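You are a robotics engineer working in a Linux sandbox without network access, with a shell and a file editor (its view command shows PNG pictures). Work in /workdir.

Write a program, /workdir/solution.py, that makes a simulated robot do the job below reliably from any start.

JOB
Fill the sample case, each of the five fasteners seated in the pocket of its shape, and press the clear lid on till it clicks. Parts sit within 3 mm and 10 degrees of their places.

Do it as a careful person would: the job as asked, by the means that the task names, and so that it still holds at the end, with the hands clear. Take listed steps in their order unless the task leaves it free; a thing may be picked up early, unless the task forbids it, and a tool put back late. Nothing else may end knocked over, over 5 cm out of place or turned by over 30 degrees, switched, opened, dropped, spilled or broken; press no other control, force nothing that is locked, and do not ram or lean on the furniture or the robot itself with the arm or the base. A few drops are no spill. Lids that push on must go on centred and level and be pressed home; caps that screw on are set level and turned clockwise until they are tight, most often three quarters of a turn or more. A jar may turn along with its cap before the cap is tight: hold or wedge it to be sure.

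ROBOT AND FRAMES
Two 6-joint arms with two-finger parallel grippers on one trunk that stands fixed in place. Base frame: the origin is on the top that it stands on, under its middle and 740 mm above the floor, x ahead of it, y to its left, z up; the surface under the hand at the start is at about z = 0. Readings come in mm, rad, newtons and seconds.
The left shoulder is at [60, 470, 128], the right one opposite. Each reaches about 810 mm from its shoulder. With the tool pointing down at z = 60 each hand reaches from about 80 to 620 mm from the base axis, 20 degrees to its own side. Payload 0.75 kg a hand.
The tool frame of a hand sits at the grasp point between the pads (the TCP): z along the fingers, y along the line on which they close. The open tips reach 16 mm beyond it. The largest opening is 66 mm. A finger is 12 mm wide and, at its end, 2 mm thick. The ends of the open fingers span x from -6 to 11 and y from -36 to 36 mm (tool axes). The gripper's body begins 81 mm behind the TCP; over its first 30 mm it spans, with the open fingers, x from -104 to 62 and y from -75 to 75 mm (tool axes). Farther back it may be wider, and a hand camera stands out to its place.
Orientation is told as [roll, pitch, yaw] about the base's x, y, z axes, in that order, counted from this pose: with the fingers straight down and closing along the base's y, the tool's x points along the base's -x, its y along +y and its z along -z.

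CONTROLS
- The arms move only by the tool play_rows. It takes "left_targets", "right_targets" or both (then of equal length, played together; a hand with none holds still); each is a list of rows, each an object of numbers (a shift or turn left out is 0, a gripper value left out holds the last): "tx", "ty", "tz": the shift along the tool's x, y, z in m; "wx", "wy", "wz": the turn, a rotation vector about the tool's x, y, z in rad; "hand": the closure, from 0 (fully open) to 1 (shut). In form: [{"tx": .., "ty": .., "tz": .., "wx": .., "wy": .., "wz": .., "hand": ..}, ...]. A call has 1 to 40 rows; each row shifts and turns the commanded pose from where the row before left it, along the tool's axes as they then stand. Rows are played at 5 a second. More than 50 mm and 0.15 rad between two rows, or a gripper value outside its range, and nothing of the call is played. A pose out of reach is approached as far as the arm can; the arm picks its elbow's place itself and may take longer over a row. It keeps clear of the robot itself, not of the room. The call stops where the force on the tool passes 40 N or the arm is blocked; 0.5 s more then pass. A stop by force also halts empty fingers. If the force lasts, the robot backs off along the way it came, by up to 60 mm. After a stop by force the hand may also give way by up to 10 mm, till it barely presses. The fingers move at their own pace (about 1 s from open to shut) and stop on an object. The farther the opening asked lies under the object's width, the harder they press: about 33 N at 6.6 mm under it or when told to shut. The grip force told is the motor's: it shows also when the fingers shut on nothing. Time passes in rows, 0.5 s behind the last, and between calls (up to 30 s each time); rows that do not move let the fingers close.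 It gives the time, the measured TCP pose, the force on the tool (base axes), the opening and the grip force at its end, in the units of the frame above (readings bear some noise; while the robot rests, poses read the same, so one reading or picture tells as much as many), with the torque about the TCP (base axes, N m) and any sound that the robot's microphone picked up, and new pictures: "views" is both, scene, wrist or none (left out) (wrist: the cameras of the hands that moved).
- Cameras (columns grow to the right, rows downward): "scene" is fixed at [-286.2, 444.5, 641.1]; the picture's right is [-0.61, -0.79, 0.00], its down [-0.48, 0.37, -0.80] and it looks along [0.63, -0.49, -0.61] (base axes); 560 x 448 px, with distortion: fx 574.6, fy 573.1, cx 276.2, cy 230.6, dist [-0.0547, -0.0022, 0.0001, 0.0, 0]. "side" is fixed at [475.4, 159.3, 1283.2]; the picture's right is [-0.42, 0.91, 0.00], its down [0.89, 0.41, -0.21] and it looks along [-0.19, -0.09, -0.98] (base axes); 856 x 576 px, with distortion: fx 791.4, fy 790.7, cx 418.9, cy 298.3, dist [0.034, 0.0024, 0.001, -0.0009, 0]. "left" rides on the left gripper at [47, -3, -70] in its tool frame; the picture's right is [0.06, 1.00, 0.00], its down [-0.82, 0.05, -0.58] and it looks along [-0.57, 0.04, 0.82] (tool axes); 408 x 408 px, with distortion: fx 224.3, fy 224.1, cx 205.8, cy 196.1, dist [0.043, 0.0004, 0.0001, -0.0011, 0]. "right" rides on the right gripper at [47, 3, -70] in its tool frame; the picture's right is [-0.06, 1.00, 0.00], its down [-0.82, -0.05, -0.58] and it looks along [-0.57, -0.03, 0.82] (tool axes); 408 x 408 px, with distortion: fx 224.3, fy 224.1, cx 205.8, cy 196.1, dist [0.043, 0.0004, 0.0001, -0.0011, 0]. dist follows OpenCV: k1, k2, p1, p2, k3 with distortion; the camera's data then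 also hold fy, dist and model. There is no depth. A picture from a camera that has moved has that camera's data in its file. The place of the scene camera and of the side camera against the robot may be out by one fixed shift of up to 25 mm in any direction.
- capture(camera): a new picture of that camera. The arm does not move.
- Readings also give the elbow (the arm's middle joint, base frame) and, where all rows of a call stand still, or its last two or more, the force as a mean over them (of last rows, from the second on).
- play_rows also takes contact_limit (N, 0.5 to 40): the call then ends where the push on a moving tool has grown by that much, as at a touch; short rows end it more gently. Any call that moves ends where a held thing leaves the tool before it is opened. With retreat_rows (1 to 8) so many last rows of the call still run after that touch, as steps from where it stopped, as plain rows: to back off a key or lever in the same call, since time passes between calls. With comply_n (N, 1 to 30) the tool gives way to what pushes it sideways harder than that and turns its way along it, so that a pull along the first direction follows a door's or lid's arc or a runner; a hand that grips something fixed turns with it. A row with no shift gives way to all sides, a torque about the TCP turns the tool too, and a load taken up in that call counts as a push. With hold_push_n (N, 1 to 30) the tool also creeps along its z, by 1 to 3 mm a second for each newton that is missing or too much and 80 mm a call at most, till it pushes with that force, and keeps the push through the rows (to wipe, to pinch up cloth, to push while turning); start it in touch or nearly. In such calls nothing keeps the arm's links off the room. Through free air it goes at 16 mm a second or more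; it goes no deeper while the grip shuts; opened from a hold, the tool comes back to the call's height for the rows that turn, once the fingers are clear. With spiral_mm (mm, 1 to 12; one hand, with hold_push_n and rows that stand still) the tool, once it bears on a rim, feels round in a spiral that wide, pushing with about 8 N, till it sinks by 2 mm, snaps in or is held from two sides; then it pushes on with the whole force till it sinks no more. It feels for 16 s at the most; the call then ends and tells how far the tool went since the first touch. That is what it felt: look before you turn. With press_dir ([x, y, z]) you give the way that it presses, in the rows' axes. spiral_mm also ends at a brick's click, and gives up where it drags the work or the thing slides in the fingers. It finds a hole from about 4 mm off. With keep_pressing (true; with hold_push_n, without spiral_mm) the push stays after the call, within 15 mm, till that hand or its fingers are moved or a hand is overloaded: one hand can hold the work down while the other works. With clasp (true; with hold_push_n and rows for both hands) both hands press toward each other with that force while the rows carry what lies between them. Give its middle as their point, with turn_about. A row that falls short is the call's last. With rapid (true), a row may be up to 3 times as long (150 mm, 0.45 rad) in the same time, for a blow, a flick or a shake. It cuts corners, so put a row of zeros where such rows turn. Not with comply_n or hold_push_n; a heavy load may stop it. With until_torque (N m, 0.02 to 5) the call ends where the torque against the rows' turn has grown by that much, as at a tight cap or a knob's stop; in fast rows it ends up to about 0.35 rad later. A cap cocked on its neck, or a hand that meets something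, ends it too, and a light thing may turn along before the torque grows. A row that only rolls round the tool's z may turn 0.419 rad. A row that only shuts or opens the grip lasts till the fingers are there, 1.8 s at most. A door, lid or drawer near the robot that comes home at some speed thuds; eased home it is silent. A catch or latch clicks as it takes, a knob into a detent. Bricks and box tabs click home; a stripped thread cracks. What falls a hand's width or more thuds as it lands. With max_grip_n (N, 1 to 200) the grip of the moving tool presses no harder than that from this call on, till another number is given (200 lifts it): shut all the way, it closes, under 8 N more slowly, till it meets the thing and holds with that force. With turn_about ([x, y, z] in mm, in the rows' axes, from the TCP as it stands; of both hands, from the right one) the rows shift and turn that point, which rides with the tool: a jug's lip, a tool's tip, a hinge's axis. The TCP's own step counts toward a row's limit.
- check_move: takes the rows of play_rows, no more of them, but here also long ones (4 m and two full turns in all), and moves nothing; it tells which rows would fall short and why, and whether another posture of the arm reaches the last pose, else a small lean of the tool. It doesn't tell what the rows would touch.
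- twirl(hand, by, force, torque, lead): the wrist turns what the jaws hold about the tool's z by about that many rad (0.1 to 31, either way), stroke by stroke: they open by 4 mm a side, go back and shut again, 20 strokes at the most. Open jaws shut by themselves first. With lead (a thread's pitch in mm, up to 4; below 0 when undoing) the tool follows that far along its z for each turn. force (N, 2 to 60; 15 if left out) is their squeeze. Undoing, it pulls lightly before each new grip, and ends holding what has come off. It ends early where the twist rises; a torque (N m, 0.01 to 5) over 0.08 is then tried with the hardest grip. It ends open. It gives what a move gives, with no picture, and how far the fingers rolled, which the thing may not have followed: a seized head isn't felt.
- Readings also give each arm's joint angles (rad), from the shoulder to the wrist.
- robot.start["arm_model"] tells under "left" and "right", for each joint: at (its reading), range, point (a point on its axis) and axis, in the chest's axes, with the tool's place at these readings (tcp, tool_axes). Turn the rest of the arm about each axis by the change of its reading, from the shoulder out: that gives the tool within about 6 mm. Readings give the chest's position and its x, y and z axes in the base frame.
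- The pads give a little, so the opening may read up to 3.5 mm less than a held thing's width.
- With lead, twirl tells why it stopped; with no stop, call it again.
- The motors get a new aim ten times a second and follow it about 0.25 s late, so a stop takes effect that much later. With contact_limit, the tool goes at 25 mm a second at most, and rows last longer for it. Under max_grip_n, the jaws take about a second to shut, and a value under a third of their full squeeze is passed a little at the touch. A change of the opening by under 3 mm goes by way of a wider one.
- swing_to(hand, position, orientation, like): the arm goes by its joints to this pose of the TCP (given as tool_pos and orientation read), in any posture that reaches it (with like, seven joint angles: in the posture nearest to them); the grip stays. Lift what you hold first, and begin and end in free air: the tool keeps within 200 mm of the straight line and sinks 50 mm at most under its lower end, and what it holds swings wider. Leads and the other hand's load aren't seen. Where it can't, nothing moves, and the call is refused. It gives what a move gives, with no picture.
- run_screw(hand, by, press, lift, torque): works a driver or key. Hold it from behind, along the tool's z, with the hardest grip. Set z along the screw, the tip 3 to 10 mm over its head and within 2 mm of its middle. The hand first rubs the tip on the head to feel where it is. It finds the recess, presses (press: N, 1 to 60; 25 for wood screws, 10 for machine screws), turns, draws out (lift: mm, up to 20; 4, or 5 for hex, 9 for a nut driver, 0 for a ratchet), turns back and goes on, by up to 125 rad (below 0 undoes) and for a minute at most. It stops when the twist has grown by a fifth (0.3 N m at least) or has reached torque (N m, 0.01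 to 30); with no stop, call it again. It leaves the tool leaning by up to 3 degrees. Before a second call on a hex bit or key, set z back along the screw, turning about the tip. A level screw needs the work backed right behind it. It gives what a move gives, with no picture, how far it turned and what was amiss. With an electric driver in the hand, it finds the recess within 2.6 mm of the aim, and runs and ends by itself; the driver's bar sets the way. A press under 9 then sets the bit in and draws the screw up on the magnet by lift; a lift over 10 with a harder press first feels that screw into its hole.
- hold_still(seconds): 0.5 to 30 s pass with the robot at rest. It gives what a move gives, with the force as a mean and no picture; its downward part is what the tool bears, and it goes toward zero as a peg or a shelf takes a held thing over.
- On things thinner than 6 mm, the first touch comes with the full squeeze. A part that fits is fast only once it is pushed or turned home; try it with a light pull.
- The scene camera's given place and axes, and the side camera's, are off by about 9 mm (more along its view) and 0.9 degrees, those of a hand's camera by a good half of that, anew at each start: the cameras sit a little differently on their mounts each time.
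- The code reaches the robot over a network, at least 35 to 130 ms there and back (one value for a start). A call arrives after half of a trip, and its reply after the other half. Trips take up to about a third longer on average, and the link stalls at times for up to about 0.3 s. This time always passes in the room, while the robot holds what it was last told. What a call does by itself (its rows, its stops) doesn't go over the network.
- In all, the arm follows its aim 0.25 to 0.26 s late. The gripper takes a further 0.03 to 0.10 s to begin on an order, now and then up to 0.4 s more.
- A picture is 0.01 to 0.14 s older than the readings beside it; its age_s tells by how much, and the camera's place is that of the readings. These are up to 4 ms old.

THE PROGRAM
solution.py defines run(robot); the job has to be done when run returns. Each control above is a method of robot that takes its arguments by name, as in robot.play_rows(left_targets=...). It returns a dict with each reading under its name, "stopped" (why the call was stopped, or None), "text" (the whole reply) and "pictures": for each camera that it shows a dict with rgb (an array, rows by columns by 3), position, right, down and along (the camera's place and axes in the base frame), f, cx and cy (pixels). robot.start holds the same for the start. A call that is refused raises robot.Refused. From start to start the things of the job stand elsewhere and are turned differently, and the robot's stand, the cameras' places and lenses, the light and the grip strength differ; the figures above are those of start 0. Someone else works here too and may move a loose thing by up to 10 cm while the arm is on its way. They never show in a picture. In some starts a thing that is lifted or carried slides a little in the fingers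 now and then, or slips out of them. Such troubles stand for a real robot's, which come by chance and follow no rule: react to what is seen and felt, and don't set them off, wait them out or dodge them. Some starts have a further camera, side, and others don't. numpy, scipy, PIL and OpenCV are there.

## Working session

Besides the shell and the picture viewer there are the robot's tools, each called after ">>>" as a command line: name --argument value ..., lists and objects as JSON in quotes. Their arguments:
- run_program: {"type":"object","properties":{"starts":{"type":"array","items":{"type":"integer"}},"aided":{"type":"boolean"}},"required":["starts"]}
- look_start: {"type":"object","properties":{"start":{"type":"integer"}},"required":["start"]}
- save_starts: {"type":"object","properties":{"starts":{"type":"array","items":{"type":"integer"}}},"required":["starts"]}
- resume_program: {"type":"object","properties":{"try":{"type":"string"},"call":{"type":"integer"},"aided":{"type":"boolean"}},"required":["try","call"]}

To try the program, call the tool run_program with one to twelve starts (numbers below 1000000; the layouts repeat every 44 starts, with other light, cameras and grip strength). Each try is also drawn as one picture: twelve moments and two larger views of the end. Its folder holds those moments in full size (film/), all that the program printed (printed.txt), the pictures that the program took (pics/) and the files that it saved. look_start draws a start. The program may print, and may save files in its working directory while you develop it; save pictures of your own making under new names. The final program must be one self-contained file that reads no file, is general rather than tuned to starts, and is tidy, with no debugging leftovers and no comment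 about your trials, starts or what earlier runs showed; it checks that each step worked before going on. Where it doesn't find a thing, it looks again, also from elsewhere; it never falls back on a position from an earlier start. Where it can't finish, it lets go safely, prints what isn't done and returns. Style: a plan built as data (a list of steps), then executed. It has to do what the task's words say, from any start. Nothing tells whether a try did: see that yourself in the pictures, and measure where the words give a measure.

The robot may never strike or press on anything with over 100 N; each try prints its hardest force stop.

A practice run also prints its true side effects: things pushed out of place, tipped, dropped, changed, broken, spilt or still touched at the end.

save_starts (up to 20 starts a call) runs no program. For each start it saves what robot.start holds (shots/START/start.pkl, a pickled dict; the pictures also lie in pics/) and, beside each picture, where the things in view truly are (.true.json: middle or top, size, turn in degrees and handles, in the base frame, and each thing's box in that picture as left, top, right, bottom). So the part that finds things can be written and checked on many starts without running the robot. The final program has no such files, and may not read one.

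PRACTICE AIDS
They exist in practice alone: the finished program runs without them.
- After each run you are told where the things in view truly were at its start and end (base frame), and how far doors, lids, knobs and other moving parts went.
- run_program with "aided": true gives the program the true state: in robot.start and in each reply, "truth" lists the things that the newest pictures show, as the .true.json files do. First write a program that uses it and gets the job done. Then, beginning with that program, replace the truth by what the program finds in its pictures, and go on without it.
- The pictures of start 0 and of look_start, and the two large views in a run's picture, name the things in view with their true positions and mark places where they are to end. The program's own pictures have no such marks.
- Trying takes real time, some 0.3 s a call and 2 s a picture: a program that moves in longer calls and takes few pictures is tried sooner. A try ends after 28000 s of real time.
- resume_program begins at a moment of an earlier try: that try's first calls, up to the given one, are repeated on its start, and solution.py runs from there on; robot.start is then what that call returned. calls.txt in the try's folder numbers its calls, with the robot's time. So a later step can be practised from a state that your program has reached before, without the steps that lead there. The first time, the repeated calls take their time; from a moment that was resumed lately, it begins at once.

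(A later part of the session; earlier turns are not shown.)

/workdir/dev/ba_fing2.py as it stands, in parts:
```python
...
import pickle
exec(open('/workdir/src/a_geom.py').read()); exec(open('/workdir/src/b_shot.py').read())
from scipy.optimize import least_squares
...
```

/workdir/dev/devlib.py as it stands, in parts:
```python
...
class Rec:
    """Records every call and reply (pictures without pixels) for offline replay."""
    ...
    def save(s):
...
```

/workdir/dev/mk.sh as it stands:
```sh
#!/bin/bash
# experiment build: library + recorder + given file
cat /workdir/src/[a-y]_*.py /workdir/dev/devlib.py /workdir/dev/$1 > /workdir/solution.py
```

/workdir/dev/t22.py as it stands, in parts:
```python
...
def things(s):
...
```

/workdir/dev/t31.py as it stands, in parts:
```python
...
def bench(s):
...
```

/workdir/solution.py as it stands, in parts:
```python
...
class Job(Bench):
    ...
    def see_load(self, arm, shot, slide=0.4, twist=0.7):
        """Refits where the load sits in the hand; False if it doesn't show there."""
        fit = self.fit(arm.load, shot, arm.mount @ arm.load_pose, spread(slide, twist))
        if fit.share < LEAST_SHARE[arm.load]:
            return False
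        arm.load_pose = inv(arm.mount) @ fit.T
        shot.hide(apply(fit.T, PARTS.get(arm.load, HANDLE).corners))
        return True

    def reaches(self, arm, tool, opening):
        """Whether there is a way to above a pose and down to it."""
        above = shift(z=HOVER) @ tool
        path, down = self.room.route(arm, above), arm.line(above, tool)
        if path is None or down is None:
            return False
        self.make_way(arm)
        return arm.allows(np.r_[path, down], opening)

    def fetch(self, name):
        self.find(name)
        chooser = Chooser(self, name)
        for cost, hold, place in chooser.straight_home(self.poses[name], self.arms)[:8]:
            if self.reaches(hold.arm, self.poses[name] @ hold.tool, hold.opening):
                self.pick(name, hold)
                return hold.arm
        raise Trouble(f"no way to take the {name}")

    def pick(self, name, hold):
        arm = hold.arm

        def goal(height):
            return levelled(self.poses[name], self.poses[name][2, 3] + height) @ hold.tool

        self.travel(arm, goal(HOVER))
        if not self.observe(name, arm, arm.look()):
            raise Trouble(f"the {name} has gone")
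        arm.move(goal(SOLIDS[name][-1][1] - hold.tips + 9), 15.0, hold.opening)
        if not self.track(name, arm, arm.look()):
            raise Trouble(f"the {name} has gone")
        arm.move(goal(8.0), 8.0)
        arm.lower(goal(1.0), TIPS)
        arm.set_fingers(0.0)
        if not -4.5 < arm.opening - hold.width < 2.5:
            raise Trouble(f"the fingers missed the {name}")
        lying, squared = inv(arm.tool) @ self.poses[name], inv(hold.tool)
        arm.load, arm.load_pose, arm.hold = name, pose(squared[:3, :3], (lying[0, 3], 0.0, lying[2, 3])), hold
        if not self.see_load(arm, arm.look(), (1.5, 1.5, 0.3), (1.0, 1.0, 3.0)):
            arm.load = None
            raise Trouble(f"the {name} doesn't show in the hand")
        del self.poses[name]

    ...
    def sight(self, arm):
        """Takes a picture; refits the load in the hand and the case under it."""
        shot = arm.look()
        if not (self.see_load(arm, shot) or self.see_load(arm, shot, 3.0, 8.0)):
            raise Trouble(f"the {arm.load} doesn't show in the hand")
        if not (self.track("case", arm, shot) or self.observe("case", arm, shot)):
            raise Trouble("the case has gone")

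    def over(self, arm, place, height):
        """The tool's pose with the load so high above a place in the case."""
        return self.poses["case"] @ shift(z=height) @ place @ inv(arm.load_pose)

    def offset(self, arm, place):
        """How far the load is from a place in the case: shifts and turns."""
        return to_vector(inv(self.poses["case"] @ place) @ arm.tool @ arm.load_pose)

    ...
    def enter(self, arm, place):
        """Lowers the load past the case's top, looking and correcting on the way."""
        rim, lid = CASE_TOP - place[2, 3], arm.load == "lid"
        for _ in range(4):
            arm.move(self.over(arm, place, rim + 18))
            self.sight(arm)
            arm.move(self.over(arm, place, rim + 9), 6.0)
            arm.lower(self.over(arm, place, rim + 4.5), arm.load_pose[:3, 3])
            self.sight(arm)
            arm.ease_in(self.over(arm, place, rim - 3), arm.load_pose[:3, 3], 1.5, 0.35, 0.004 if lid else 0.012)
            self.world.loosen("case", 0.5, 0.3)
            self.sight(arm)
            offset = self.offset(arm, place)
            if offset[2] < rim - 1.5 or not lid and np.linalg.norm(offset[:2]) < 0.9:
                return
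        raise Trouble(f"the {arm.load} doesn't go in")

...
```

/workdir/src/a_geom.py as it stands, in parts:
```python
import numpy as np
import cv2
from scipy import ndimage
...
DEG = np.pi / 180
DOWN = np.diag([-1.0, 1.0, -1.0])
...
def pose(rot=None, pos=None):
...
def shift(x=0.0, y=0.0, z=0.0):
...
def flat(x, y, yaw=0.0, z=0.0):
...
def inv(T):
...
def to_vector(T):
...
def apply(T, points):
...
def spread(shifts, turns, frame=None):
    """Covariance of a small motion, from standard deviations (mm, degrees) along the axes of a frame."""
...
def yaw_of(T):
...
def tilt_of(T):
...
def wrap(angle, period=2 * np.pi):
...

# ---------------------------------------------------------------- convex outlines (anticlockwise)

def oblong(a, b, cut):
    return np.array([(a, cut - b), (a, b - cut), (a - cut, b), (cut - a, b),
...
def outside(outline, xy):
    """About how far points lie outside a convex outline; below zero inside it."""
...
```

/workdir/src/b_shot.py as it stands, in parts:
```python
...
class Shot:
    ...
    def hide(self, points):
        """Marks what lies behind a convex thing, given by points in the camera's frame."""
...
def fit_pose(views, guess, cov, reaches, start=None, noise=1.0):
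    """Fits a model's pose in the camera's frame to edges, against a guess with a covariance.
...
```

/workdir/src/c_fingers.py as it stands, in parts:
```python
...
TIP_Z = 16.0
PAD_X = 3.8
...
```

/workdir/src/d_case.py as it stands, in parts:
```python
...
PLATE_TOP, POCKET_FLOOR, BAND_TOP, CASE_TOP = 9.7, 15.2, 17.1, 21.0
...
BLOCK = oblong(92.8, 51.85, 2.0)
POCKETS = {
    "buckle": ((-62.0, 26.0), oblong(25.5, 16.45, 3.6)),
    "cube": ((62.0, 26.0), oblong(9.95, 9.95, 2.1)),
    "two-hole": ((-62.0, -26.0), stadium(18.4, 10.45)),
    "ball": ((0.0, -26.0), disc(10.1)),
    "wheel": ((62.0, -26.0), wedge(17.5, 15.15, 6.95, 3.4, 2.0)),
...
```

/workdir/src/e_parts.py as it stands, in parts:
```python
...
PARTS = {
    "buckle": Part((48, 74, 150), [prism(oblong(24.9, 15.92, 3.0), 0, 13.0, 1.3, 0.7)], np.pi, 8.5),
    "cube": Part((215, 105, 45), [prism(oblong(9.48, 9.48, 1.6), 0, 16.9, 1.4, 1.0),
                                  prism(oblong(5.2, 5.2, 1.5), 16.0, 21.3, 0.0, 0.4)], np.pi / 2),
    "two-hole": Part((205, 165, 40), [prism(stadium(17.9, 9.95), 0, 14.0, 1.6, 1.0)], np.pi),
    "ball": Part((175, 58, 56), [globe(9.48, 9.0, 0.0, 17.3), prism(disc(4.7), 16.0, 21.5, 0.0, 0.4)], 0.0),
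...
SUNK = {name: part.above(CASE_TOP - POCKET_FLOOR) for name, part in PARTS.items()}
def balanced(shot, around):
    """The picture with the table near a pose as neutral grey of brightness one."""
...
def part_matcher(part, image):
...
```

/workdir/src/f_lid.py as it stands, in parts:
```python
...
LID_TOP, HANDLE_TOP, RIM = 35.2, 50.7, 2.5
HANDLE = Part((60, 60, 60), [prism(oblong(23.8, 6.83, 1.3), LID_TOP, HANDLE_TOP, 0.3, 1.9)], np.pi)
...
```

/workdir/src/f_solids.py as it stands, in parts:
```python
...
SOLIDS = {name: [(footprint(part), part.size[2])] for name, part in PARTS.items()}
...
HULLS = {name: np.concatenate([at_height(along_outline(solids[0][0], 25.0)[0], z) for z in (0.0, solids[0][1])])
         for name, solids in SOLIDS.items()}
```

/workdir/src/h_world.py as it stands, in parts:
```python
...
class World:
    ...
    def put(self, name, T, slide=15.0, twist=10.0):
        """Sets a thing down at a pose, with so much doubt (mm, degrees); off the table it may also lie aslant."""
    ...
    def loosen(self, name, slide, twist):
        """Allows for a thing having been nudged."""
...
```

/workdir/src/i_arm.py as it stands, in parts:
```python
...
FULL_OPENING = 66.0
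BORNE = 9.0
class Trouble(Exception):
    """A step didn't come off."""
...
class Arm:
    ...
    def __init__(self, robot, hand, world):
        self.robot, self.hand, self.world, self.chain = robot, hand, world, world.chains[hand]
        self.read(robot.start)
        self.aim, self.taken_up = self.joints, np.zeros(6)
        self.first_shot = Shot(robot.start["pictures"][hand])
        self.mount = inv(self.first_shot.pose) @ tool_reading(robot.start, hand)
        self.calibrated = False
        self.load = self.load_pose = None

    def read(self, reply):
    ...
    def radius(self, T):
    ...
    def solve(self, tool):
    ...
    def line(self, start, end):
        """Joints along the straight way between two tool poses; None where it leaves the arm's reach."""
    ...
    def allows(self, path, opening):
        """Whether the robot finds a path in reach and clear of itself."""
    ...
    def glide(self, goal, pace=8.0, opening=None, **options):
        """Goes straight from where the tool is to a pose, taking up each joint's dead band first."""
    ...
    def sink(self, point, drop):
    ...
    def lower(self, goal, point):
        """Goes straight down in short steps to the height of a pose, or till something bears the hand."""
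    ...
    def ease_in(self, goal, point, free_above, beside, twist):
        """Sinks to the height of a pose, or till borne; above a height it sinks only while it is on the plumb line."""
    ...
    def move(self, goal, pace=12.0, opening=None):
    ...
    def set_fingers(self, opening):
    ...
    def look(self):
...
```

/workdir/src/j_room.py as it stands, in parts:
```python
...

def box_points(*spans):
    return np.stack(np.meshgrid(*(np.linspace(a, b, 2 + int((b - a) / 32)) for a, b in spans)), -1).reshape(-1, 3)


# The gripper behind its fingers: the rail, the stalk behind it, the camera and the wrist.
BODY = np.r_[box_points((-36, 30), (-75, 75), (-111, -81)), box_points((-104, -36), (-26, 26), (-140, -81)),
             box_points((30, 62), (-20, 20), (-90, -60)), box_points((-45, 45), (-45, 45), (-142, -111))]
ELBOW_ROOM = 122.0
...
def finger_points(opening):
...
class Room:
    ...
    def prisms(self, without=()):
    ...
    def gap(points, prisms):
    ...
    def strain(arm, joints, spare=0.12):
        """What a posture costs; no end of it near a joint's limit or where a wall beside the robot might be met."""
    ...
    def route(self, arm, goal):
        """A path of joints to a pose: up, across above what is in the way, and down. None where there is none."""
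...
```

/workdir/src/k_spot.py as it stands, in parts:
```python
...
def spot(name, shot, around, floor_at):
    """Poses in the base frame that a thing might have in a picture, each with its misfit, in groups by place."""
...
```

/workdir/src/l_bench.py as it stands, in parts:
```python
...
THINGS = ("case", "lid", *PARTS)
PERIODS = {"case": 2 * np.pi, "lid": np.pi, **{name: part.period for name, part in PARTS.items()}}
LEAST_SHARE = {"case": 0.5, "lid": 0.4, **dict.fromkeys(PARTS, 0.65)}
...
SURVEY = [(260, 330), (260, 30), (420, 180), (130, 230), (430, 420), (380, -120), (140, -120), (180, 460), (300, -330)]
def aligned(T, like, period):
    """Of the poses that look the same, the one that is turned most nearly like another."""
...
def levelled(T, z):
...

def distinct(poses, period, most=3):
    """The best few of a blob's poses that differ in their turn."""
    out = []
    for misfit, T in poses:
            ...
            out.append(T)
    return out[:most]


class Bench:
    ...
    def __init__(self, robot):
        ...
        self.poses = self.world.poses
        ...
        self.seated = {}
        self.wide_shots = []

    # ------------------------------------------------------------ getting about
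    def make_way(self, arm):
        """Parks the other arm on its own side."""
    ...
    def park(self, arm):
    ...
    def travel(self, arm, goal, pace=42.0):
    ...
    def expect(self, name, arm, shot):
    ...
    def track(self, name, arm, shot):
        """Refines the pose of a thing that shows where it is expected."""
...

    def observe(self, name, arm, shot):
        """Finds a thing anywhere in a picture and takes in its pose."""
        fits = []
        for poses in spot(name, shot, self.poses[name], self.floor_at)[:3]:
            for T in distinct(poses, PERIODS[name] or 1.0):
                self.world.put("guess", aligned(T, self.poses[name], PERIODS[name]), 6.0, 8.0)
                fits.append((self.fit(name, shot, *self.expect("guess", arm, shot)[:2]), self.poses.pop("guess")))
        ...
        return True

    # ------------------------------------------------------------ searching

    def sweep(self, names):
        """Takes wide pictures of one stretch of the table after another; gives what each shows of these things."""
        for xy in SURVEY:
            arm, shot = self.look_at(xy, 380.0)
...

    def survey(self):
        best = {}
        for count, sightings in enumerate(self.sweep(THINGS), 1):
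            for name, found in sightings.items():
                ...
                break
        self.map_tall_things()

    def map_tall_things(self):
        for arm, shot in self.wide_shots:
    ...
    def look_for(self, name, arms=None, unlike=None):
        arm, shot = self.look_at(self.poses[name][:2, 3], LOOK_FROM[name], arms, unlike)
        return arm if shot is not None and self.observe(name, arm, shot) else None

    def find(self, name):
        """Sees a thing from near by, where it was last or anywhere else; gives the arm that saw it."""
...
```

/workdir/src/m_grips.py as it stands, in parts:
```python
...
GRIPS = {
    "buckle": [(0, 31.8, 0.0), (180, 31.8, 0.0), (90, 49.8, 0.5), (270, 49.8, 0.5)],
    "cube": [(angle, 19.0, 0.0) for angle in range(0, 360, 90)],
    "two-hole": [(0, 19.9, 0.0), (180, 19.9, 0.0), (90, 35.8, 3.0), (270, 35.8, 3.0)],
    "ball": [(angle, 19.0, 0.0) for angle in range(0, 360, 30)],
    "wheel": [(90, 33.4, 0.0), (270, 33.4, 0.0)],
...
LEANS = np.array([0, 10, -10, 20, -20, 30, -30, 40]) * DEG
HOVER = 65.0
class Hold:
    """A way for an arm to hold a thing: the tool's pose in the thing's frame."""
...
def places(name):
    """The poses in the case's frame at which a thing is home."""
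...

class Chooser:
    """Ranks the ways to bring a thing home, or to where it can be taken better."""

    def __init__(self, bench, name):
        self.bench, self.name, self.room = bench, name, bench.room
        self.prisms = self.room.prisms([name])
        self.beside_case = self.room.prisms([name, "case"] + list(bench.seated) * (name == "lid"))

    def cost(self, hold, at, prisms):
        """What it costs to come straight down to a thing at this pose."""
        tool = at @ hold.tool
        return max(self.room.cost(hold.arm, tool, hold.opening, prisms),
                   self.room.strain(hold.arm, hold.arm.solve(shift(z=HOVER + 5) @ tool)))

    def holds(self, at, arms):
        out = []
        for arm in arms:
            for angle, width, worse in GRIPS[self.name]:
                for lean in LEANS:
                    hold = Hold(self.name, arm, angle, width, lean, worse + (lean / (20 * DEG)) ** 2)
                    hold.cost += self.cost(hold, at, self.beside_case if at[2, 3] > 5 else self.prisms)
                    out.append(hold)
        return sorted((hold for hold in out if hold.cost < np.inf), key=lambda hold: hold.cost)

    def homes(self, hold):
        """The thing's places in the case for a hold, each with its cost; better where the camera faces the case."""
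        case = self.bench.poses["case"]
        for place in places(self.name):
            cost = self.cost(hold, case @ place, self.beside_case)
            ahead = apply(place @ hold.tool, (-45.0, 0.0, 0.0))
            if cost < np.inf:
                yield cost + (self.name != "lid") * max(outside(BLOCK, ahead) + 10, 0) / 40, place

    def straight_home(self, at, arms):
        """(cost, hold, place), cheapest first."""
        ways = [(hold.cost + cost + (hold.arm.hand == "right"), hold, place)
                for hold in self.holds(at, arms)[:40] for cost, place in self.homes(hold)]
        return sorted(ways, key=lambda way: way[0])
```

View /workdir/view/a.png

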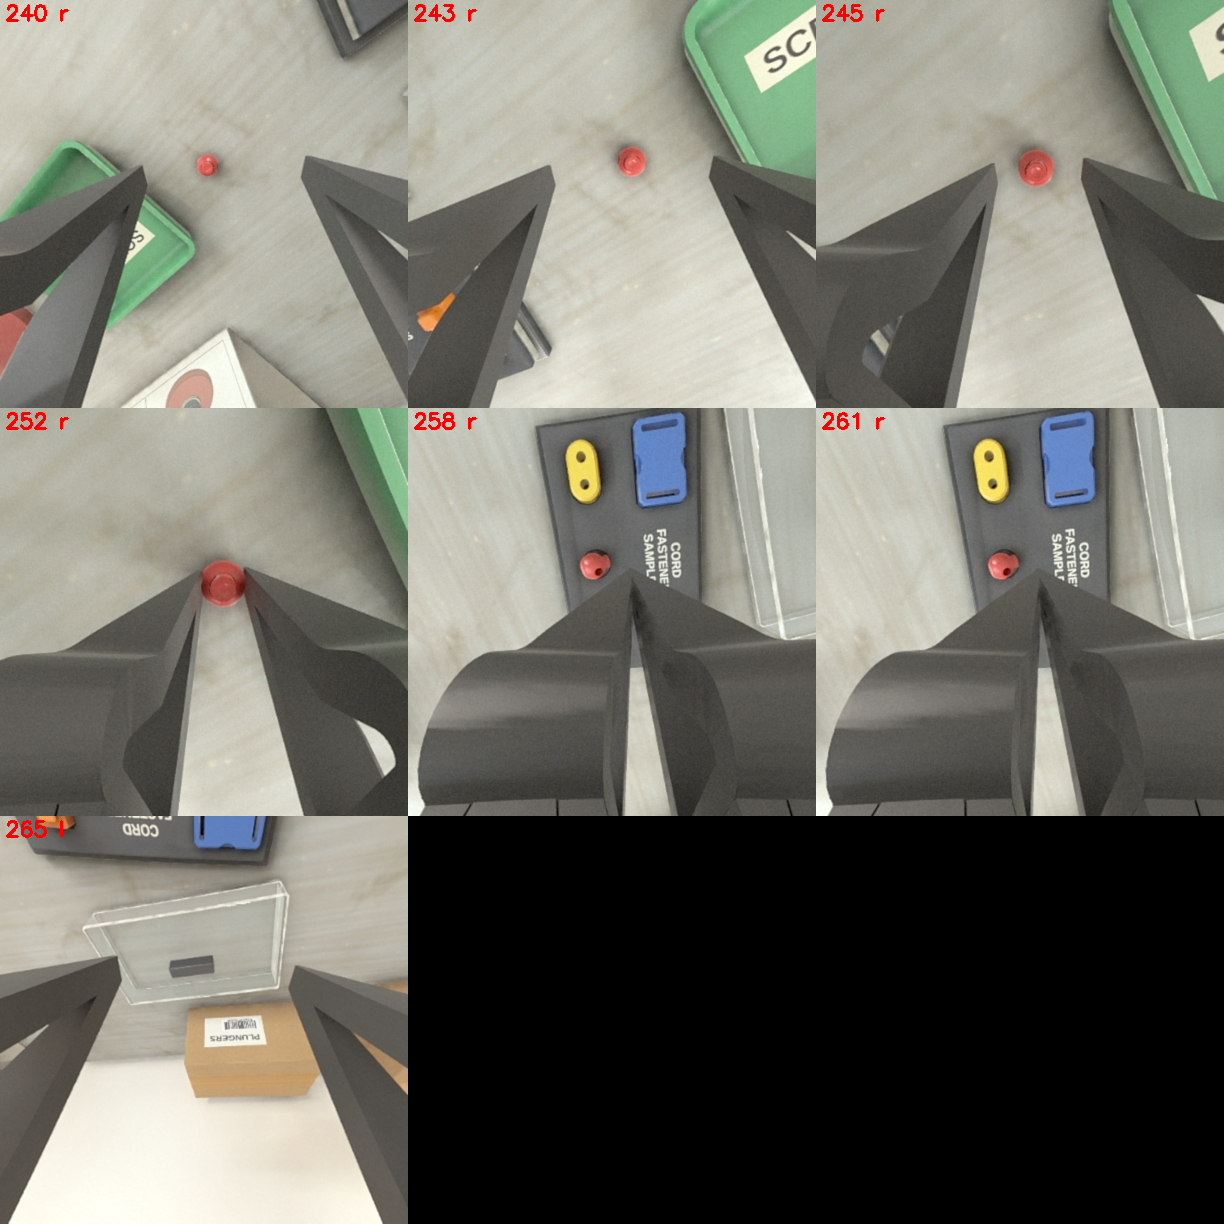

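```bash
cd /workdir; python3 - <<'E'
def sub(f,a,b,n=1):
    s=open(f).read(); assert a in s,(f,a); open(f,'w').write(s.replace(a,b,n))
# lid walls as screens
s=open('src/f_solids.py').read().rstrip('\n')
s+='''
# The convex pieces of each load that hide or blur what lies behind them.
SCREENS = {name: [part.corners] for name, part in PARTS.items()}
SCREENS["lid"] = [HANDLE.corners] + [box_points(x, y, (0, LID_TOP)) for x, y in (
    ((-97, 97), (51, 56)), ((-97, 97), (-56, -51)), ((92.5, 97), (-56, 56)), ((-97, -92.5), (-56, 56)))]


'''
open('src/f_solids.py','w').write(s)
sub('src/j_room.py','''def box_points(*spans):
    return np.stack(np.meshgrid(*(np.linspace(a, b, 2 + int((b - a) / 32)) for a, b in spans)), -1).reshape(-1, 3)


''','')
sub('src/a_geom.py','''

# ---------------------------------------------------------------- convex outlines''','''

def box_points(*spans):
    return np.stack(np.meshgrid(*(np.linspace(a, b, 2 + int((b - a) / 32)) for a, b in spans)), -1).reshape(-1, 3)


# ---------------------------------------------------------------- convex outlines''')
sub('src/i_arm.py','''        self.load = self.load_pose = None
''','''        self.load = self.load_pose = self.hold = None
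''')
sub('src/l_bench.py','''    def observe(self, name, arm, shot):
        """Finds a thing anywhere in a picture and takes in its pose."""
        fits = []
        for poses in spot(name, shot, self.poses[name], self.floor_at)[:3]:
            for T in distinct(poses, PERIODS[name] or 1.0):
''','''    def observe(self, name, arm, shot, within=np.inf):
        """Finds a thing in a picture, within some way of its last place, and takes in its pose."""
        fits, last = [], self.poses[name]
        found = spot(name, shot, last, self.floor_at)
        for poses in [poses for poses in found if apart(poses[0][1], last) < within][:3]:
            for T in distinct(poses, PERIODS[name] or 1.0):
''')
sub('src/l_bench.py','aligned(T, self.poses[name], PERIODS[name])','aligned(T, last, PERIODS[name])')
sub('src/l_bench.py','''def distinct(''','''def apart(A, B):
    return np.linalg.norm(A[:2, 3] - B[:2, 3])


def distinct(''')
sub('src/l_bench.py','''    # ------------------------------------------------------------ searching
''','''    def see(self, name, arm, shot):
        if not (self.track(name, arm, shot) or self.observe(name, arm, shot)):
            raise Trouble(f"the {name} has gone")

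    def see_neighbours(self, name, arm, shot):
        """Takes note of loose things near this one that have been moved."""
        for other in [other for other in self.poses if other != name and other not in self.seated]:
            if apart(self.poses[other], self.poses[name]) < (160 if other in PARTS and name in PARTS else 260):
                self.observe(other, arm, shot, 130.0)

    # ------------------------------------------------------------ searching
''')
sub('src/l_bench.py','''        return arm if shot is not None and self.observe(name, arm, shot) else None
''','''        return (arm, shot) if shot is not None and self.observe(name, arm, shot) else None
''')
s=open('src/l_bench.py').read()
a=s.index('    def find(self'); 
s=s[:a]+'''    def find(self, name, arms=None):
        """Sees a thing from near by, where it was last or anywhere else; gives the arm that saw it and its picture."""
        seen = name in self.poses and self.look_for(name, arms)
        if seen:
            return seen
        last = [self.poses[name][:2, 3]] if name in self.poses else []
        for sightings in self.sweep([name], last + SURVEY):
            for _, T in sightings[name]:
                self.world.put(name, T, 30.0, 40.0)
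                seen = self.look_for(name)
                if seen:
                    return seen
        self.poses.pop(name, None)
        raise Trouble(f"the {name} is nowhere to be seen")

    def tune(self, arm):
        """Learns what an arm's readings are out by from the case, seen from different sides."""
        for unlike in (False, True):
            if not self.look_for("case", [arm], arm.tool if unlike else None):
                self.find("case")
        self.tuned.add(arm)
        self.map_tall_things()


'''
open('src/l_bench.py','w').write(s)
sub('src/l_bench.py','''    def sweep(self, names):
        """Takes wide pictures of one stretch of the table after another; gives what each shows of these things."""
        for xy in SURVEY:''','''    def sweep(self, names, places):
        """Takes wide pictures of one stretch of the table after another; gives what each shows of these things."""
        for xy in places:''')
sub('src/l_bench.py','self.sweep(THINGS), 1)','self.sweep(THINGS, SURVEY), 1)')
sub('src/l_bench.py','''        self.map_tall_things()

    def map_tall''','''        if "case" not in best:
            raise Trouble("the case is nowhere to be seen")
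        self.tune(self.arms[0])
        corners = np.concatenate([apply(T, HULLS[name]) for name, T in self.poses.items()])
        self.area = cv2.convexHull(corners[:, :2].astype(np.float32))[:, 0].astype(float)

    def map_tall''')
sub('src/l_bench.py','''        self.wide_shots = []
''','''        self.wide_shots, self.tuned, self.area = [], set(), None
''')
s=open('src/m_grips.py').read()
a=s.index('class Chooser')
s=s[:a]+'''class Chooser:
    """Ranks the ways to bring a thing home, or to where it can be taken better."""

    def __init__(self, bench, name):
        self.bench, self.name, self.room = bench, name, bench.room
        self.prisms = self.room.prisms([name])
        self.beside_case = self.room.prisms([name, "case"] + list(bench.seated) * (name == "lid"))
        self.onward, known = {}, {}
        for arm in bench.arms:
            for angle, width, worse in GRIPS[name]:
                for lean in LEANS:
                    hold = Hold(name, arm, angle, width, lean, worse + (lean / (20 * DEG)) ** 2 + (arm.hand == "right"))
                    kind = arm, lean, angle % (round(PERIODS[name] / DEG) or 1)
                    if kind not in known:
                        known[kind] = min((cost for cost, _ in self.homes(hold)), default=np.inf)
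                    self.onward[hold] = known[kind]
        self.detour = min(hold.cost + cost for hold, cost in self.onward.items()) + 7.0

    def cost(self, hold, at):
        """What it costs to come straight down to a thing at this pose."""
        tool = at @ hold.tool
        cost = self.room.cost(hold.arm, tool, hold.opening, self.beside_case if at[2, 3] > 5 else self.prisms)
        return cost if cost == np.inf else max(cost, self.room.strain(hold.arm, hold.arm.solve(shift(z=HOVER + 5) @ tool)))

    def homes(self, hold):
        """The thing's places in the case for a hold, each with its cost; better where the camera faces the case."""
        costed = []
        for place in places(self.name):
            ahead = apply(place @ hold.tool, (-45.0, 0.0, 0.0))
            blind = (self.name != "lid") * max(outside(BLOCK, ahead) + 10, 0) / 40
            costed.append((self.cost(hold, self.bench.poses["case"] @ place) + blind, place))
        return ranked(costed)

    def holds(self, at):
        """The holds on the thing where it lies, best first."""
        return ranked([(hold.cost + self.cost(hold, at) + min(onward, self.detour), hold) for hold, onward in self.onward.items()])

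    def spots(self, hold):
        """Free poses on the table where a hold can leave the thing, best first for taking it home from there."""
        finishing = [other for _, other in ranked([(other.cost + cost, other) for other, cost in self.onward.items()])[:8]]
        area, costed = self.bench.area, []
        grid = np.stack(np.meshgrid(*(np.arange(a, b, 40.0) for a, b in zip(area.min(0), area.max(0)))), -1).reshape(-1, 2)
        for xy in grid[outside(area, grid) < 0]:
            for yaw in np.arange(0, 360, 30) * DEG:
                at = flat(*xy, yaw)
                cost = self.cost(hold, at) if self.room.gap(apply(at, HULLS[self.name]), self.prisms) > 15 else np.inf
                if cost < 12:
                    costed.append((cost + min((other.cost + self.onward[other] + self.cost(other, at) for other in finishing),
                                              default=0.0) + apart(at, hold.arm.tool) / 300, at))
        return ranked(costed)


'''
s=s.replace('''class Chooser''','''def ranked(costed):
    """The (cost, choice) pairs that can be done at all, cheapest first."""
    return sorted((pair for pair in costed if pair[0] < np.inf), key=lambda pair: pair[0])


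class Chooser''',1)
open('src/m_grips.py','w').write(s)
E
cat > src/n_job.py <<'E'
# ---------------------------------------------------------------- the job

TIPS = np.array([PAD_X, 0.0, TIP_Z])
HARDEST_PRESS = 36.0


class Job(Bench):

    # ------------------------------------------------------------ taking hold

    def reaches(self, arm, tool, opening):
        """Whether there is a way to above a pose and down to it."""
        above = shift(z=HOVER) @ tool
        path, down = self.room.route(arm, above), arm.line(above, tool)
        if path is None or down is None:
            return False
        self.make_way(arm)
        return arm.allows(np.r_[path, down], opening)

    def fetch(self, name):
        """Finds a thing and takes it, unless a hand has it already; gives that hand's arm."""
        for arm in self.arms:
            if arm.load == name:
                return arm
        if "case" not in self.poses:
            self.find("case")
        self.see_neighbours(name, *self.find(name))
        for _, hold in Chooser(self, name).holds(self.poses[name])[:12]:
            if hold.arm not in self.tuned:
                self.tune(hold.arm)
            if self.reaches(hold.arm, self.poses[name] @ hold.tool, hold.opening):
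                self.pick(name, hold)
                return hold.arm
        raise Trouble(f"no way to take the {name}")

    def pick(self, name, hold):
        arm, planned = hold.arm, self.poses[name]

        def goal(height):
            return levelled(self.poses[name], self.poses[name][2, 3] + height) @ hold.tool

        self.travel(arm, goal(HOVER))
        shot = arm.look()
        if not self.observe(name, arm, shot) or moved(planned, self.poses[name]):
            raise Trouble(f"the {name} isn't where it was")
        arm.move(goal(SOLIDS[name][-1][1] - hold.tips + 9), 15.0, hold.opening)
        if not self.track(name, arm, arm.look()):
            raise Trouble(f"the {name} isn't where it was")
        arm.move(goal(8.0), 8.0)
        arm.lower(goal(1.0), TIPS)
        arm.set_fingers(0.0)
        lying, squared = inv(arm.tool) @ self.poses[name], inv(hold.tool)
        arm.load, arm.load_pose, arm.hold = name, pose(squared[:3, :3], (lying[0, 3], 0.0, lying[2, 3])), hold
        if not (-4.5 < arm.opening - hold.width < 2.5 and self.see_load(arm, arm.look(), (1.5, 1.5, 0.3), (1.0, 1.0, 3.0))):
            self.let_go(arm)
            raise Trouble(f"the fingers missed the {name}")
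        del self.poses[name]

    def see_load(self, arm, shot, slide=0.4, twist=0.7):
        """Refits where the load sits in the hand; False if it doesn't show there."""
        fit = self.fit(arm.load, shot, arm.mount @ arm.load_pose, spread(slide, twist))
        if fit.share < LEAST_SHARE[arm.load]:
            return False
        arm.load_pose = inv(arm.mount) @ fit.T
        for piece in SCREENS[arm.load]:
            shot.hide(apply(fit.T, piece))
        return True

    # ------------------------------------------------------------ letting go

    def let_go(self, arm):
        name, T = arm.load, arm.tool @ arm.load_pose
        arm.load = None
        self.world.put(name, levelled(T, T[2, 3] * (T[2, 3] > 8)))
        arm.set_fingers(min(max(arm.hold.opening, arm.opening + 12), FULL_OPENING))
        arm.move(shift(z=45) @ arm.tool)

    def set_down(self, arm):
        """Leaves the load at a free place on the table."""
        for _, at in Chooser(self, arm.load).spots(arm.hold)[:12]:
            tool = at @ inv(arm.load_pose)
            if self.reaches(arm, tool, arm.hold.opening):
                self.travel(arm, shift(z=HOVER) @ tool)
                arm.move(shift(z=14) @ tool)
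                arm.lower(shift(z=-1) @ tool, TIPS)
                self.let_go(arm)
                return
        raise Trouble(f"no place to put the {arm.load} down")

    # ------------------------------------------------------------ bringing home

    def sight(self, arm):
        """Takes a picture; refits the load in the hand and the case under it."""
        shot = arm.look()
        if not (self.see_load(arm, shot) or self.see_load(arm, shot, 3.0, 8.0)):
            name = arm.load
            self.recover()
            if arm.load:
                self.set_down(arm)
            raise Trouble(f"the {name} has shifted in the hand")
        before = self.poses["case"]
        if not (self.track("case", arm, shot) or self.observe("case", arm, shot)):
            self.recover()
            self.find("case", [arm])
        elif not moved(before, self.poses["case"]):
            return
        raise Trouble("the case isn't where it was")

    def over(self, arm, place, height):
        """The tool's pose with the load so high above a place in the case."""
        return self.poses["case"] @ shift(z=height) @ place @ inv(arm.load_pose)

    def offset(self, arm, place):
        """How far the load is from a place in the case: shifts and turns."""
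        return to_vector(inv(self.poses["case"] @ place) @ arm.tool @ arm.load_pose)

    def carry(self, name):
        """Brings a thing above its place, by way of the table where it has to be taken anew; gives the arm and the place."""
        for _ in range(3):
            arm = self.fetch(name)
            chooser = Chooser(self, name)
            for cost, place in chooser.homes(arm.hold):
                if cost <= chooser.detour and self.reaches(arm, self.over(arm, place, 0.0), arm.hold.opening):
                    self.travel(arm, self.over(arm, place, HOVER))
                    self.sight(arm)
                    return arm, place
            self.set_down(arm)
        raise Trouble(f"no way to the case with the {name}")

    def enter(self, arm, place):
        """Lowers the load past the case's top, looking and correcting on the way."""
        rim, lid = CASE_TOP - place[2, 3], arm.load == "lid"
        for _ in range(4):
            arm.move(self.over(arm, place, rim + 18))
            self.sight(arm)
            arm.move(self.over(arm, place, rim + 9), 6.0)
            arm.lower(self.over(arm, place, rim + 4.5), arm.load_pose[:3, 3])
            self.sight(arm)
            arm.ease_in(self.over(arm, place, rim - 3), arm.load_pose[:3, 3], 1.5, 0.35, 0.004 if lid else 0.012)
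            self.world.loosen("case", 0.5, 0.3)
            self.sight(arm)
            offset = self.offset(arm, place)
            if offset[2] < rim - 1.5 or not lid and np.linalg.norm(offset[:2]) < 0.9:
                return
        raise Trouble(f"the {arm.load} doesn't go in")

    def see_seat(self, name, place, arm, shot):
        """Whether a fastener shows seated at a place; if so, it is a mark on the case from now on."""
        case = self.expect("case", arm, shot)[0]
        views = [(shot, part_matcher(SUNK[name], balanced(shot, self.poses["case"])))]
        fit = fit_pose(views, case @ place, spread((1.5, 1.5, 0.3), (1.0, 1.0, 4.0)), (8, 5, 3, 2))
        seat = levelled(inv(case) @ fit.T, POCKET_FLOOR)
        self.seated.pop(name, None)
        self.note = fit, to_vector(inv(place) @ seat)
        if fit.share >= LEAST_SHARE[name] and apart(seat, shift(*POCKETS[name][0])) < 3.0:
            self.seated[name] = seat
        return name in self.seated

    # ------------------------------------------------------------ the steps

    def stow(self, name):
        arm, place = self.carry(name)
        self.enter(arm, place)
        self.let_go(arm)
        self.seated[name] = place
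        shot = arm.look()
        self.see("case", arm, shot)
        if not self.see_seat(name, place, arm, shot):
            raise Trouble(f"the {name} isn't seated")

    def check_filling(self):
        """Looks at the filled case from two sides, and seats again what isn't seated."""
        unlike = None
        for _ in range(2):
            arm, shot = self.look_for("case", None, unlike) or self.find("case")
            unlike = arm.tool
            for name in PARTS:
                if name not in self.seated or not self.see_seat(name, self.seated[name], arm, shot):
                    self.stow(name)
                    raise Trouble(f"the {name} had to be seated again")

    def close(self):
        arm, place = self.carry("lid")
        self.enter(arm, place)
        light, clicked = arm.aim, False
        for _ in range(30):
            if arm.force[2] < BORNE:
                light = arm.aim
            arm.sink(arm.load_pose[:3, 3], 1.5)
            clicked = "snap" in arm.reply["text"] or "click" in arm.reply["text"]
            if clicked or arm.force[2] > HARDEST_PRESS:
                break
        height = self.offset(arm, place)[2]
        arm.step(light - arm.aim, 3)
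        if not clicked or height > 2.5:
            raise Trouble("the lid hasn't clicked home")
        self.let_go(arm)

    def recover(self):
        """Lifts the hands clear of the things, and takes note of a load that is lost."""
        for arm in self.arms:
            if arm.load:
                arm.set_fingers(0.0)
                if arm.opening < 0.4 * arm.hold.width:
                    self.world.put(arm.load, levelled(arm.tool @ arm.load_pose, 0.0), 60.0, 90.0)
                    arm.load = None
            lowest = apply(arm.tool, apply(arm.load_pose, HULLS[arm.load]) if arm.load else finger_points(arm.opening))[:, 2].min()
            if lowest < 60:
                arm.glide(shift(z=70 - lowest) @ arm.tool, 12.0)

    def withdraw(self):
        for arm in self.arms:
            if arm.load:
                self.set_down(arm)
        for arm in self.arms:
            self.park(arm)


E
cat > src/o_run.py <<'E'
# ---------------------------------------------------------------- the plan

Step = namedtuple("Step", "title action arguments needs")
PLAN = [
    Step("find the things", Job.survey, (), ()),
    *(Step(f"seat the {name}", Job.stow, (name,), ("find the things",)) for name in PARTS),
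    Step("check the filling", Job.check_filling, (), ("find the things",)),
    Step("press the lid on", Job.close, (), ("check the filling",)),
    Step("take the hands clear", Job.withdraw, (), ()),
]
TRIES = 6


def carry_out(job, step):
    """Tries a step till it has worked; False if it never does."""
    for attempt in range(TRIES):
        try:
            if attempt:
                job.recover()
            step.action(job, *step.arguments)
            return True
        except Trouble as trouble:
            print(f"{step.title}: {trouble}")
    return False


def run(robot):
    job, done = Job(robot), set()
    for step in PLAN:
        if done.issuperset(step.needs) and carry_out(job, step):
            done.add(step.title)
    undone = [step.title for step in PLAN if step.title not in done]
    print("Not done: " + "; ".join(undone) if undone else "The case is filled and its lid has clicked home.")
E
python3 - <<'E'
def sub(f,a,b,n=1):
    s=open(f).read(); assert a in s,(f,a); open(f,'w').write(s.replace(a,b,n))
sub('/workdir/src/a_geom.py','import numpy as np\n','from collections import namedtuple\n\nimport numpy as np\n')
sub('/workdir/src/l_bench.py','''def distinct(''','''def moved(A, B):
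    return apart(A, B) > 25 or abs(wrap(yaw_of(A) - yaw_of(B))) > 15 * DEG


def distinct(''')
E
cat > dev/log.py <<'E'
_run=run
def run(robot):
    import builtins
    R=Rec(robot); out=open('exp.txt','w'); t0=time.process_time()
    def P(*a): builtins.print(len(R.log),*a,file=out,flush=True)
    np.set_printoptions(precision=2,suppress=True,linewidth=170,formatter={'float':lambda v:'%5.2f'%v})
    def vec(v): return np.r_[v[:3],v[3:]/DEG]
    def xy(T): return '(%.0f,%.0f,%.0f,%.0f°)'%(T[0,3],T[1,3],T[2,3],yaw_of(T)/DEG)
    fits=[]; cur={}; saved=[]
    def wrap_(cls,name):
        def deco(f):
            o=getattr(cls,name); saved.append((cls,name,o)); setattr(cls,name,lambda *a,**k:f(o,*a,**k))
        return deco
    @wrap_(Bench,'fit')
    def _(o,J,name,*a,**k):
        f=o(J,name,*a,**k); fits.append('%s %.2f/%d'%(name[:4],f.share,f.good)); return f
    @wrap_(Job,'sight')
    def _(o,J,arm):
        fits.clear(); pl=cur.get('p'); b=vec(J.offset(arm,pl)) if pl is not None else ''; lp=arm.load_pose
        try: o(J,arm)
        finally: P('    sight',b,vec(J.offset(arm,pl)) if pl is not None and arm.load and 'case' in J.poses else 'slid %s'%vec(to_vector(inv(lp)@arm.load_pose)),'F%.0f'%arm.force[2],*fits[:6])
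    @wrap_(Job,'enter')
    def _(o,J,arm,place):
        cur['p']=place
        try: o(J,arm,place)
        finally: cur.clear()
    @wrap_(Job,'pick')
    def _(o,J,name,hold):
        fits.clear(); P('  pick',name,hold.arm.hand,xy(J.poses[name]),'lean %.0f'%(tilt_of(hold.tool@pose(DOWN))/DEG),'r %.0f'%hold.arm.radius(J.poses[name]),'t=%.0f'%R.last['time'])
        try: o(J,name,hold)
        finally: P('    opening %.1f'%hold.arm.opening,vec(to_vector(hold.tool@hold.arm.load_pose)) if hold.arm.load else '',*fits[-6:])
    @wrap_(Job,'see_seat')
    def _(o,J,name,*a):
        r=o(J,name,*a); P('    seat',name,r,'%.2f'%J.note[0].share,vec(J.note[1])[[0,1,5]]); return r
    @wrap_(Job,'set_down')
    def _(o,J,arm):
        n=arm.load; o(J,arm); P('  set down',n,xy(J.poses[n]))
    @wrap_(Bench,'find')
    def _(o,J,name,*a):
        fits.clear(); n=len(R.log); b=xy(J.poses[name]) if name in J.poses else None
        try: return o(J,name,*a)
        finally: P('  find',name,b,xy(J.poses[name]) if name in J.poses else None,'calls',len(R.log)-n,*fits[-5:])
    @wrap_(Arm,'read')
    def _(o,arm,reply):
        o(arm,reply); x=[l for l in reply.get('text','').split('\n') if l.startswith(('heard','stopped'))]
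        if x and reply is not R.start: P('  !',x,arm.tool[:3,3],arm.force)
    def pr(*a): P('>>',*a); builtins.print(*a)
    globals()['print']=pr
    try: _run(R)
    finally:
        P('cpu %.0f'%(time.process_time()-t0)); R.save()
        for c,n,o in saved: setattr(c,n,o)
E
bash dev/mk.sh log.py; python3 -c "import solution"
```

```text
(no output)
```

>>> run_program --starts '[0,1,3,5]' --aided true

```text
start 0: the program ran to its end; ended at 463 s after 395 calls; force stops 0; side effects: none; picture: runs/025_start0/film.png
truly, at the start (base frame, mm): sample case middle [331.0, 87.0, 11.0], turned -101.0 degrees; two-hole stopper middle [422.0, 258.0, 7.0], turned 169.0 degrees; ball stopper middle [358.0, -152.0, 11.0], turned 45.0 degrees; wheel stopper middle [249.0, 350.0, 7.0], turned -31.0 degrees; strap buckle middle [152.0, 162.0, 7.0], turned -61.0 degrees; cube stopper middle [510.0, 232.0, 11.0], turned 61.0 degrees; case lid middle [481.0, 93.0, 25.0], turned -89.0 degrees; scrap tray middle [335.0, -280.0, 13.0], turned -90.0 degrees; stock carton middle [655.0, 150.0, 50.0], turned -93.0 degrees; stock carton middle [645.0, 420.0, 60.0], turned -88.0 degrees; dispenser foot middle [325.0, -480.0, 49.0], turned -90.0 degrees
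truly, at the end (base frame, mm): sample case middle [331.0, 86.0, 11.0], turned -101.0 degrees; two-hole stopper middle [317.0, 152.0, 22.0], turned 79.0 degrees; ball stopper middle [306.0, 91.0, 26.0], turned -179.0 degrees; wheel stopper middle [294.0, 29.0, 22.0], turned -101.0 degrees; strap buckle middle [368.0, 142.0, 22.0], turned -101.0 degrees; cube stopper middle [346.0, 20.0, 26.0], turned -101.0 degrees; case lid middle [481.0, 93.0, 25.0], turned -89.0 degrees; dispenser foot middle [325.0, -480.0, 49.0], turned -90.0 degrees; scrap tray middle [335.0, -280.0, 13.0], turned -90.0 degrees; leaflet middle [604.0, -480.0, 133.0], turned -90.0 degrees; spool middle [305.0, -650.0, 29.0], turned -90.0 degrees; stock carton middle [645.0, 420.0, 60.0], turned -88.0 degrees; empty spool middle [415.0, -720.0, 29.0], turned -90.0 degrees; stock carton middle [655.0, 150.0, 50.0], turned -93.0 degrees
seat the wheel: the wheel isn't seated
seat the wheel: the wheel isn't where it was
seat the wheel: the wheel isn't where it was
seat the wheel: the wheel isn't where it was
seat the wheel: the wheel isn't where it was
seat the wheel: the wheel isn't where it was
check the filling: the wheel isn't where it was
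check the filling: the wheel isn't where it was
check the filling: the wheel isn't where it was
check the filling: the wheel isn't where it was
check the filling: the wheel isn't where it was
check the filling: the wheel isn't where it was
Not done: seat the wheel; check the filling; press the lid on

start 1: the program ran to its end; ended at 950 s after 782 calls; force stops 0; side effects: none; picture: runs/025_start1/film.png
truly, at the start (base frame, mm): sample case middle [227.0, 136.0, 11.0], turned 171.0 degrees; two-hole stopper middle [435.0, -127.0, 7.0], turned -81.0 degrees; ball stopper middle [300.0, 351.0, 11.0], turned 64.0 degrees; wheel stopper middle [206.0, 22.0, 7.0], turned -113.0 degrees; strap buckle middle [260.0, -123.0, 7.0], turned 138.0 degrees; cube stopper middle [106.0, 340.0, 11.0], turned -57.0 degrees; case lid middle [497.0, 90.0, 25.0], turned 87.0 degrees; scrap tray middle [335.0, -280.0, 13.0], turned -90.0 degrees; stock carton middle [645.0, 420.0, 60.0], turned -88.0 degrees; stock carton middle [655.0, 150.0, 50.0], turned -93.0 degrees
truly, at the end (base frame, mm): sample case middle [224.0, 141.0, 11.0], turned 170.0 degrees; two-hole stopper middle [435.0, -127.0, 7.0], turned -81.0 degrees; ball stopper middle [228.0, 167.0, 26.0], turned -140.0 degrees; wheel stopper middle [167.0, 179.0, 22.0], turned 170.0 degrees; strap buckle middle [260.0, -123.0, 7.0], turned 138.0 degrees; cube stopper middle [159.0, 127.0, 26.0], turned -10.0 degrees; case lid middle [497.0, 90.0, 25.0], turned 87.0 degrees; dispenser foot middle [325.0, -480.0, 49.0], turned -90.0 degrees; scrap tray middle [335.0, -280.0, 13.0], turned -90.0 degrees; leaflet middle [604.0, -480.0, 133.0], turned -90.0 degrees; spool middle [305.0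, -650.0, 29.0], turned -90.0 degrees; empty spool middle [415.0, -720.0, 29.0], turned -90.0 degrees
seat the buckle: the buckle is nowhere to be seen
seat the buckle: no way to take the buckle
seat the buckle: no way to take the buckle
seat the buckle: no way to take the buckle
seat the buckle: no way to take the buckle
seat the buckle: no way to take the buckle
seat the two-hole: the two-hole isn't where it was
seat the two-hole: the two-hole isn't where it was
seat the two-hole: the two-hole isn't where it was
seat the two-hole: the two-hole isn't where it was
seat the two-hole: the two-hole isn't where it was
seat the two-hole: the two-hole isn't where it was
seat the wheel: the wheel isn't seated
seat the wheel: the wheel isn't seated
seat the wheel: the case isn't where it was
seat the wheel: the wheel has shifted in the hand
check the filling: the buckle is nowhere to be seen
check the filling: the buckle is nowhere to be seen
check the filling: the buckle is nowhere to be seen
check the filling: the buckle is nowhere to be seen
check the filling: the buckle is nowhere to be seen
check the filling: the buckle is nowhere to be seen
Not done: seat the buckle; seat the two-hole; check the filling; press the lid on

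start 3: the program ran to its end; ended at 347 s after 308 calls; force stops 0; side effects: none; picture: runs/025_start3/film.png
truly, at the start (base frame, mm): sample case middle [190.0, 141.0, 11.0], turned -157.0 degrees; two-hole stopper middle [196.0, -28.0, 7.0], turned -25.0 degrees; ball stopper middle [249.0, -8.0, 11.0], turned -33.0 degrees; wheel stopper middle [258.0, 335.0, 7.0], turned -113.0 degrees; strap buckle middle [391.0, -51.0, 7.0], turned -26.0 degrees; cube stopper middle [182.0, 334.0, 11.0], turned -140.0 degrees; case lid middle [424.0, 315.0, 25.0], turned 87.0 degrees; leaflet middle [554.0, -480.0, 133.0], turned -90.0 degrees; dispenser foot middle [275.0, -480.0, 49.0], turned -90.0 degrees; spool middle [255.0, -650.0, 29.0], turned -90.0 degrees; scrap tray middle [285.0, -280.0, 13.0], turned -90.0 degrees; empty spool middle [365.0, -720.0, 29.0], turned -90.0 degrees; stock carton middle [595.0, 420.0, 60.0], turned -88.0 degrees; stock carton middle [605.0, 150.0, 50.0], turned -93.0 degrees
truly, at the end (base frame, mm): sample case middle [190.0, 143.0, 11.0], turned -157.0 degrees; two-hole stopper middle [236.0, 191.0, 22.0], turned 22.0 degrees; ball stopper middle [180.0, 166.0, 26.0], turned -169.0 degrees; wheel stopper middle [123.0, 142.0, 22.0], turned -156.0 degrees; strap buckle middle [257.0, 143.0, 22.0], turned 23.0 degrees; cube stopper middle [143.0, 94.0, 26.0], turned -68.0 degrees; case lid middle [190.0, 143.0, 34.0], turned -157.0 degrees; leaflet middle [554.0, -480.0, 133.0], turned -90.0 degrees; dispenser foot middle [275.0, -480.0, 49.0], turned -90.0 degrees; stock carton middle [595.0, 420.0, 60.0], turned -88.0 degrees; scrap tray middle [285.0, -280.0, 13.0], turned -90.0 degrees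; spool middle [255.0, -650.0, 29.0], turned -90.0 degrees; empty spool middle [365.0, -720.0, 29.0], turned -90.0 degrees; stock carton middle [605.0, 150.0, 50.0], turned -93.0 degrees
The case is filled and its lid has clicked home.

start 5: the program ran to its end; ended at 648 s after 596 calls; force stops 0; side effects: none; picture: runs/025_start5/film.png
truly, at the start (base frame, mm): sample case middle [226.0, 7.0, 11.0], turned -18.0 degrees; two-hole stopper middle [279.0, 237.0, 7.0], turned -112.0 degrees; ball stopper middle [327.0, 188.0, 11.0], turned -133.0 degrees; wheel stopper middle [164.0, 344.0, 7.0], turned 22.0 degrees; strap buckle middle [520.0, 16.0, 7.0], turned 22.0 degrees; cube stopper middle [386.0, 237.0, 11.0], turned -138.0 degrees; case lid middle [501.0, 167.0, 25.0], turned 89.0 degrees; scrap tray middle [335.0, -280.0, 13.0], turned -90.0 degrees; stock carton middle [655.0, 150.0, 50.0], turned -93.0 degrees; stock carton middle [645.0, 420.0, 60.0], turned -88.0 degrees
truly, at the end (base frame, mm): sample case middle [226.0, 4.0, 11.0], turned -19.0 degrees; two-hole stopper middle [159.0, 0.0, 22.0], turned -18.0 degrees; ball stopper middle [218.0, -20.0, 26.0], turned -43.0 degrees; wheel stopper middle [277.0, -40.0, 22.0], turned -19.0 degrees; strap buckle middle [177.0, 50.0, 22.0], turned -19.0 degrees; cube stopper middle [294.0, 9.0, 26.0], turned -19.0 degrees; case lid middle [226.0, 4.0, 34.0], turned 161.0 degrees; dispenser foot middle [325.0, -480.0, 49.0], turned -90.0 degrees; scrap tray middle [335.0, -280.0, 13.0], turned -90.0 degrees; leaflet middle [604.0, -480.0, 133.0], turned -90.0 degrees; spool middle [305.0, -650.0, 29.0], turned -90.0 degrees; stock carton middle [645.0, 420.0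, 60.0], turned -88.0 degrees; empty spool middle [415.0, -720.0, 29.0], turned -90.0 degrees; stock carton middle [655.0, 150.0, 50.0], turned -93.0 degrees
seat the two-hole: the two-hole isn't seated
seat the two-hole: the fingers missed the two-hole
seat the ball: the ball isn't where it was
check the filling: the fingers missed the two-hole
check the filling: the two-hole isn't seated
check the filling: the fingers missed the two-hole
check the filling: the fingers missed the two-hole
check the filling: the two-hole had to be seated again
The case is filled and its lid has clicked home.
```

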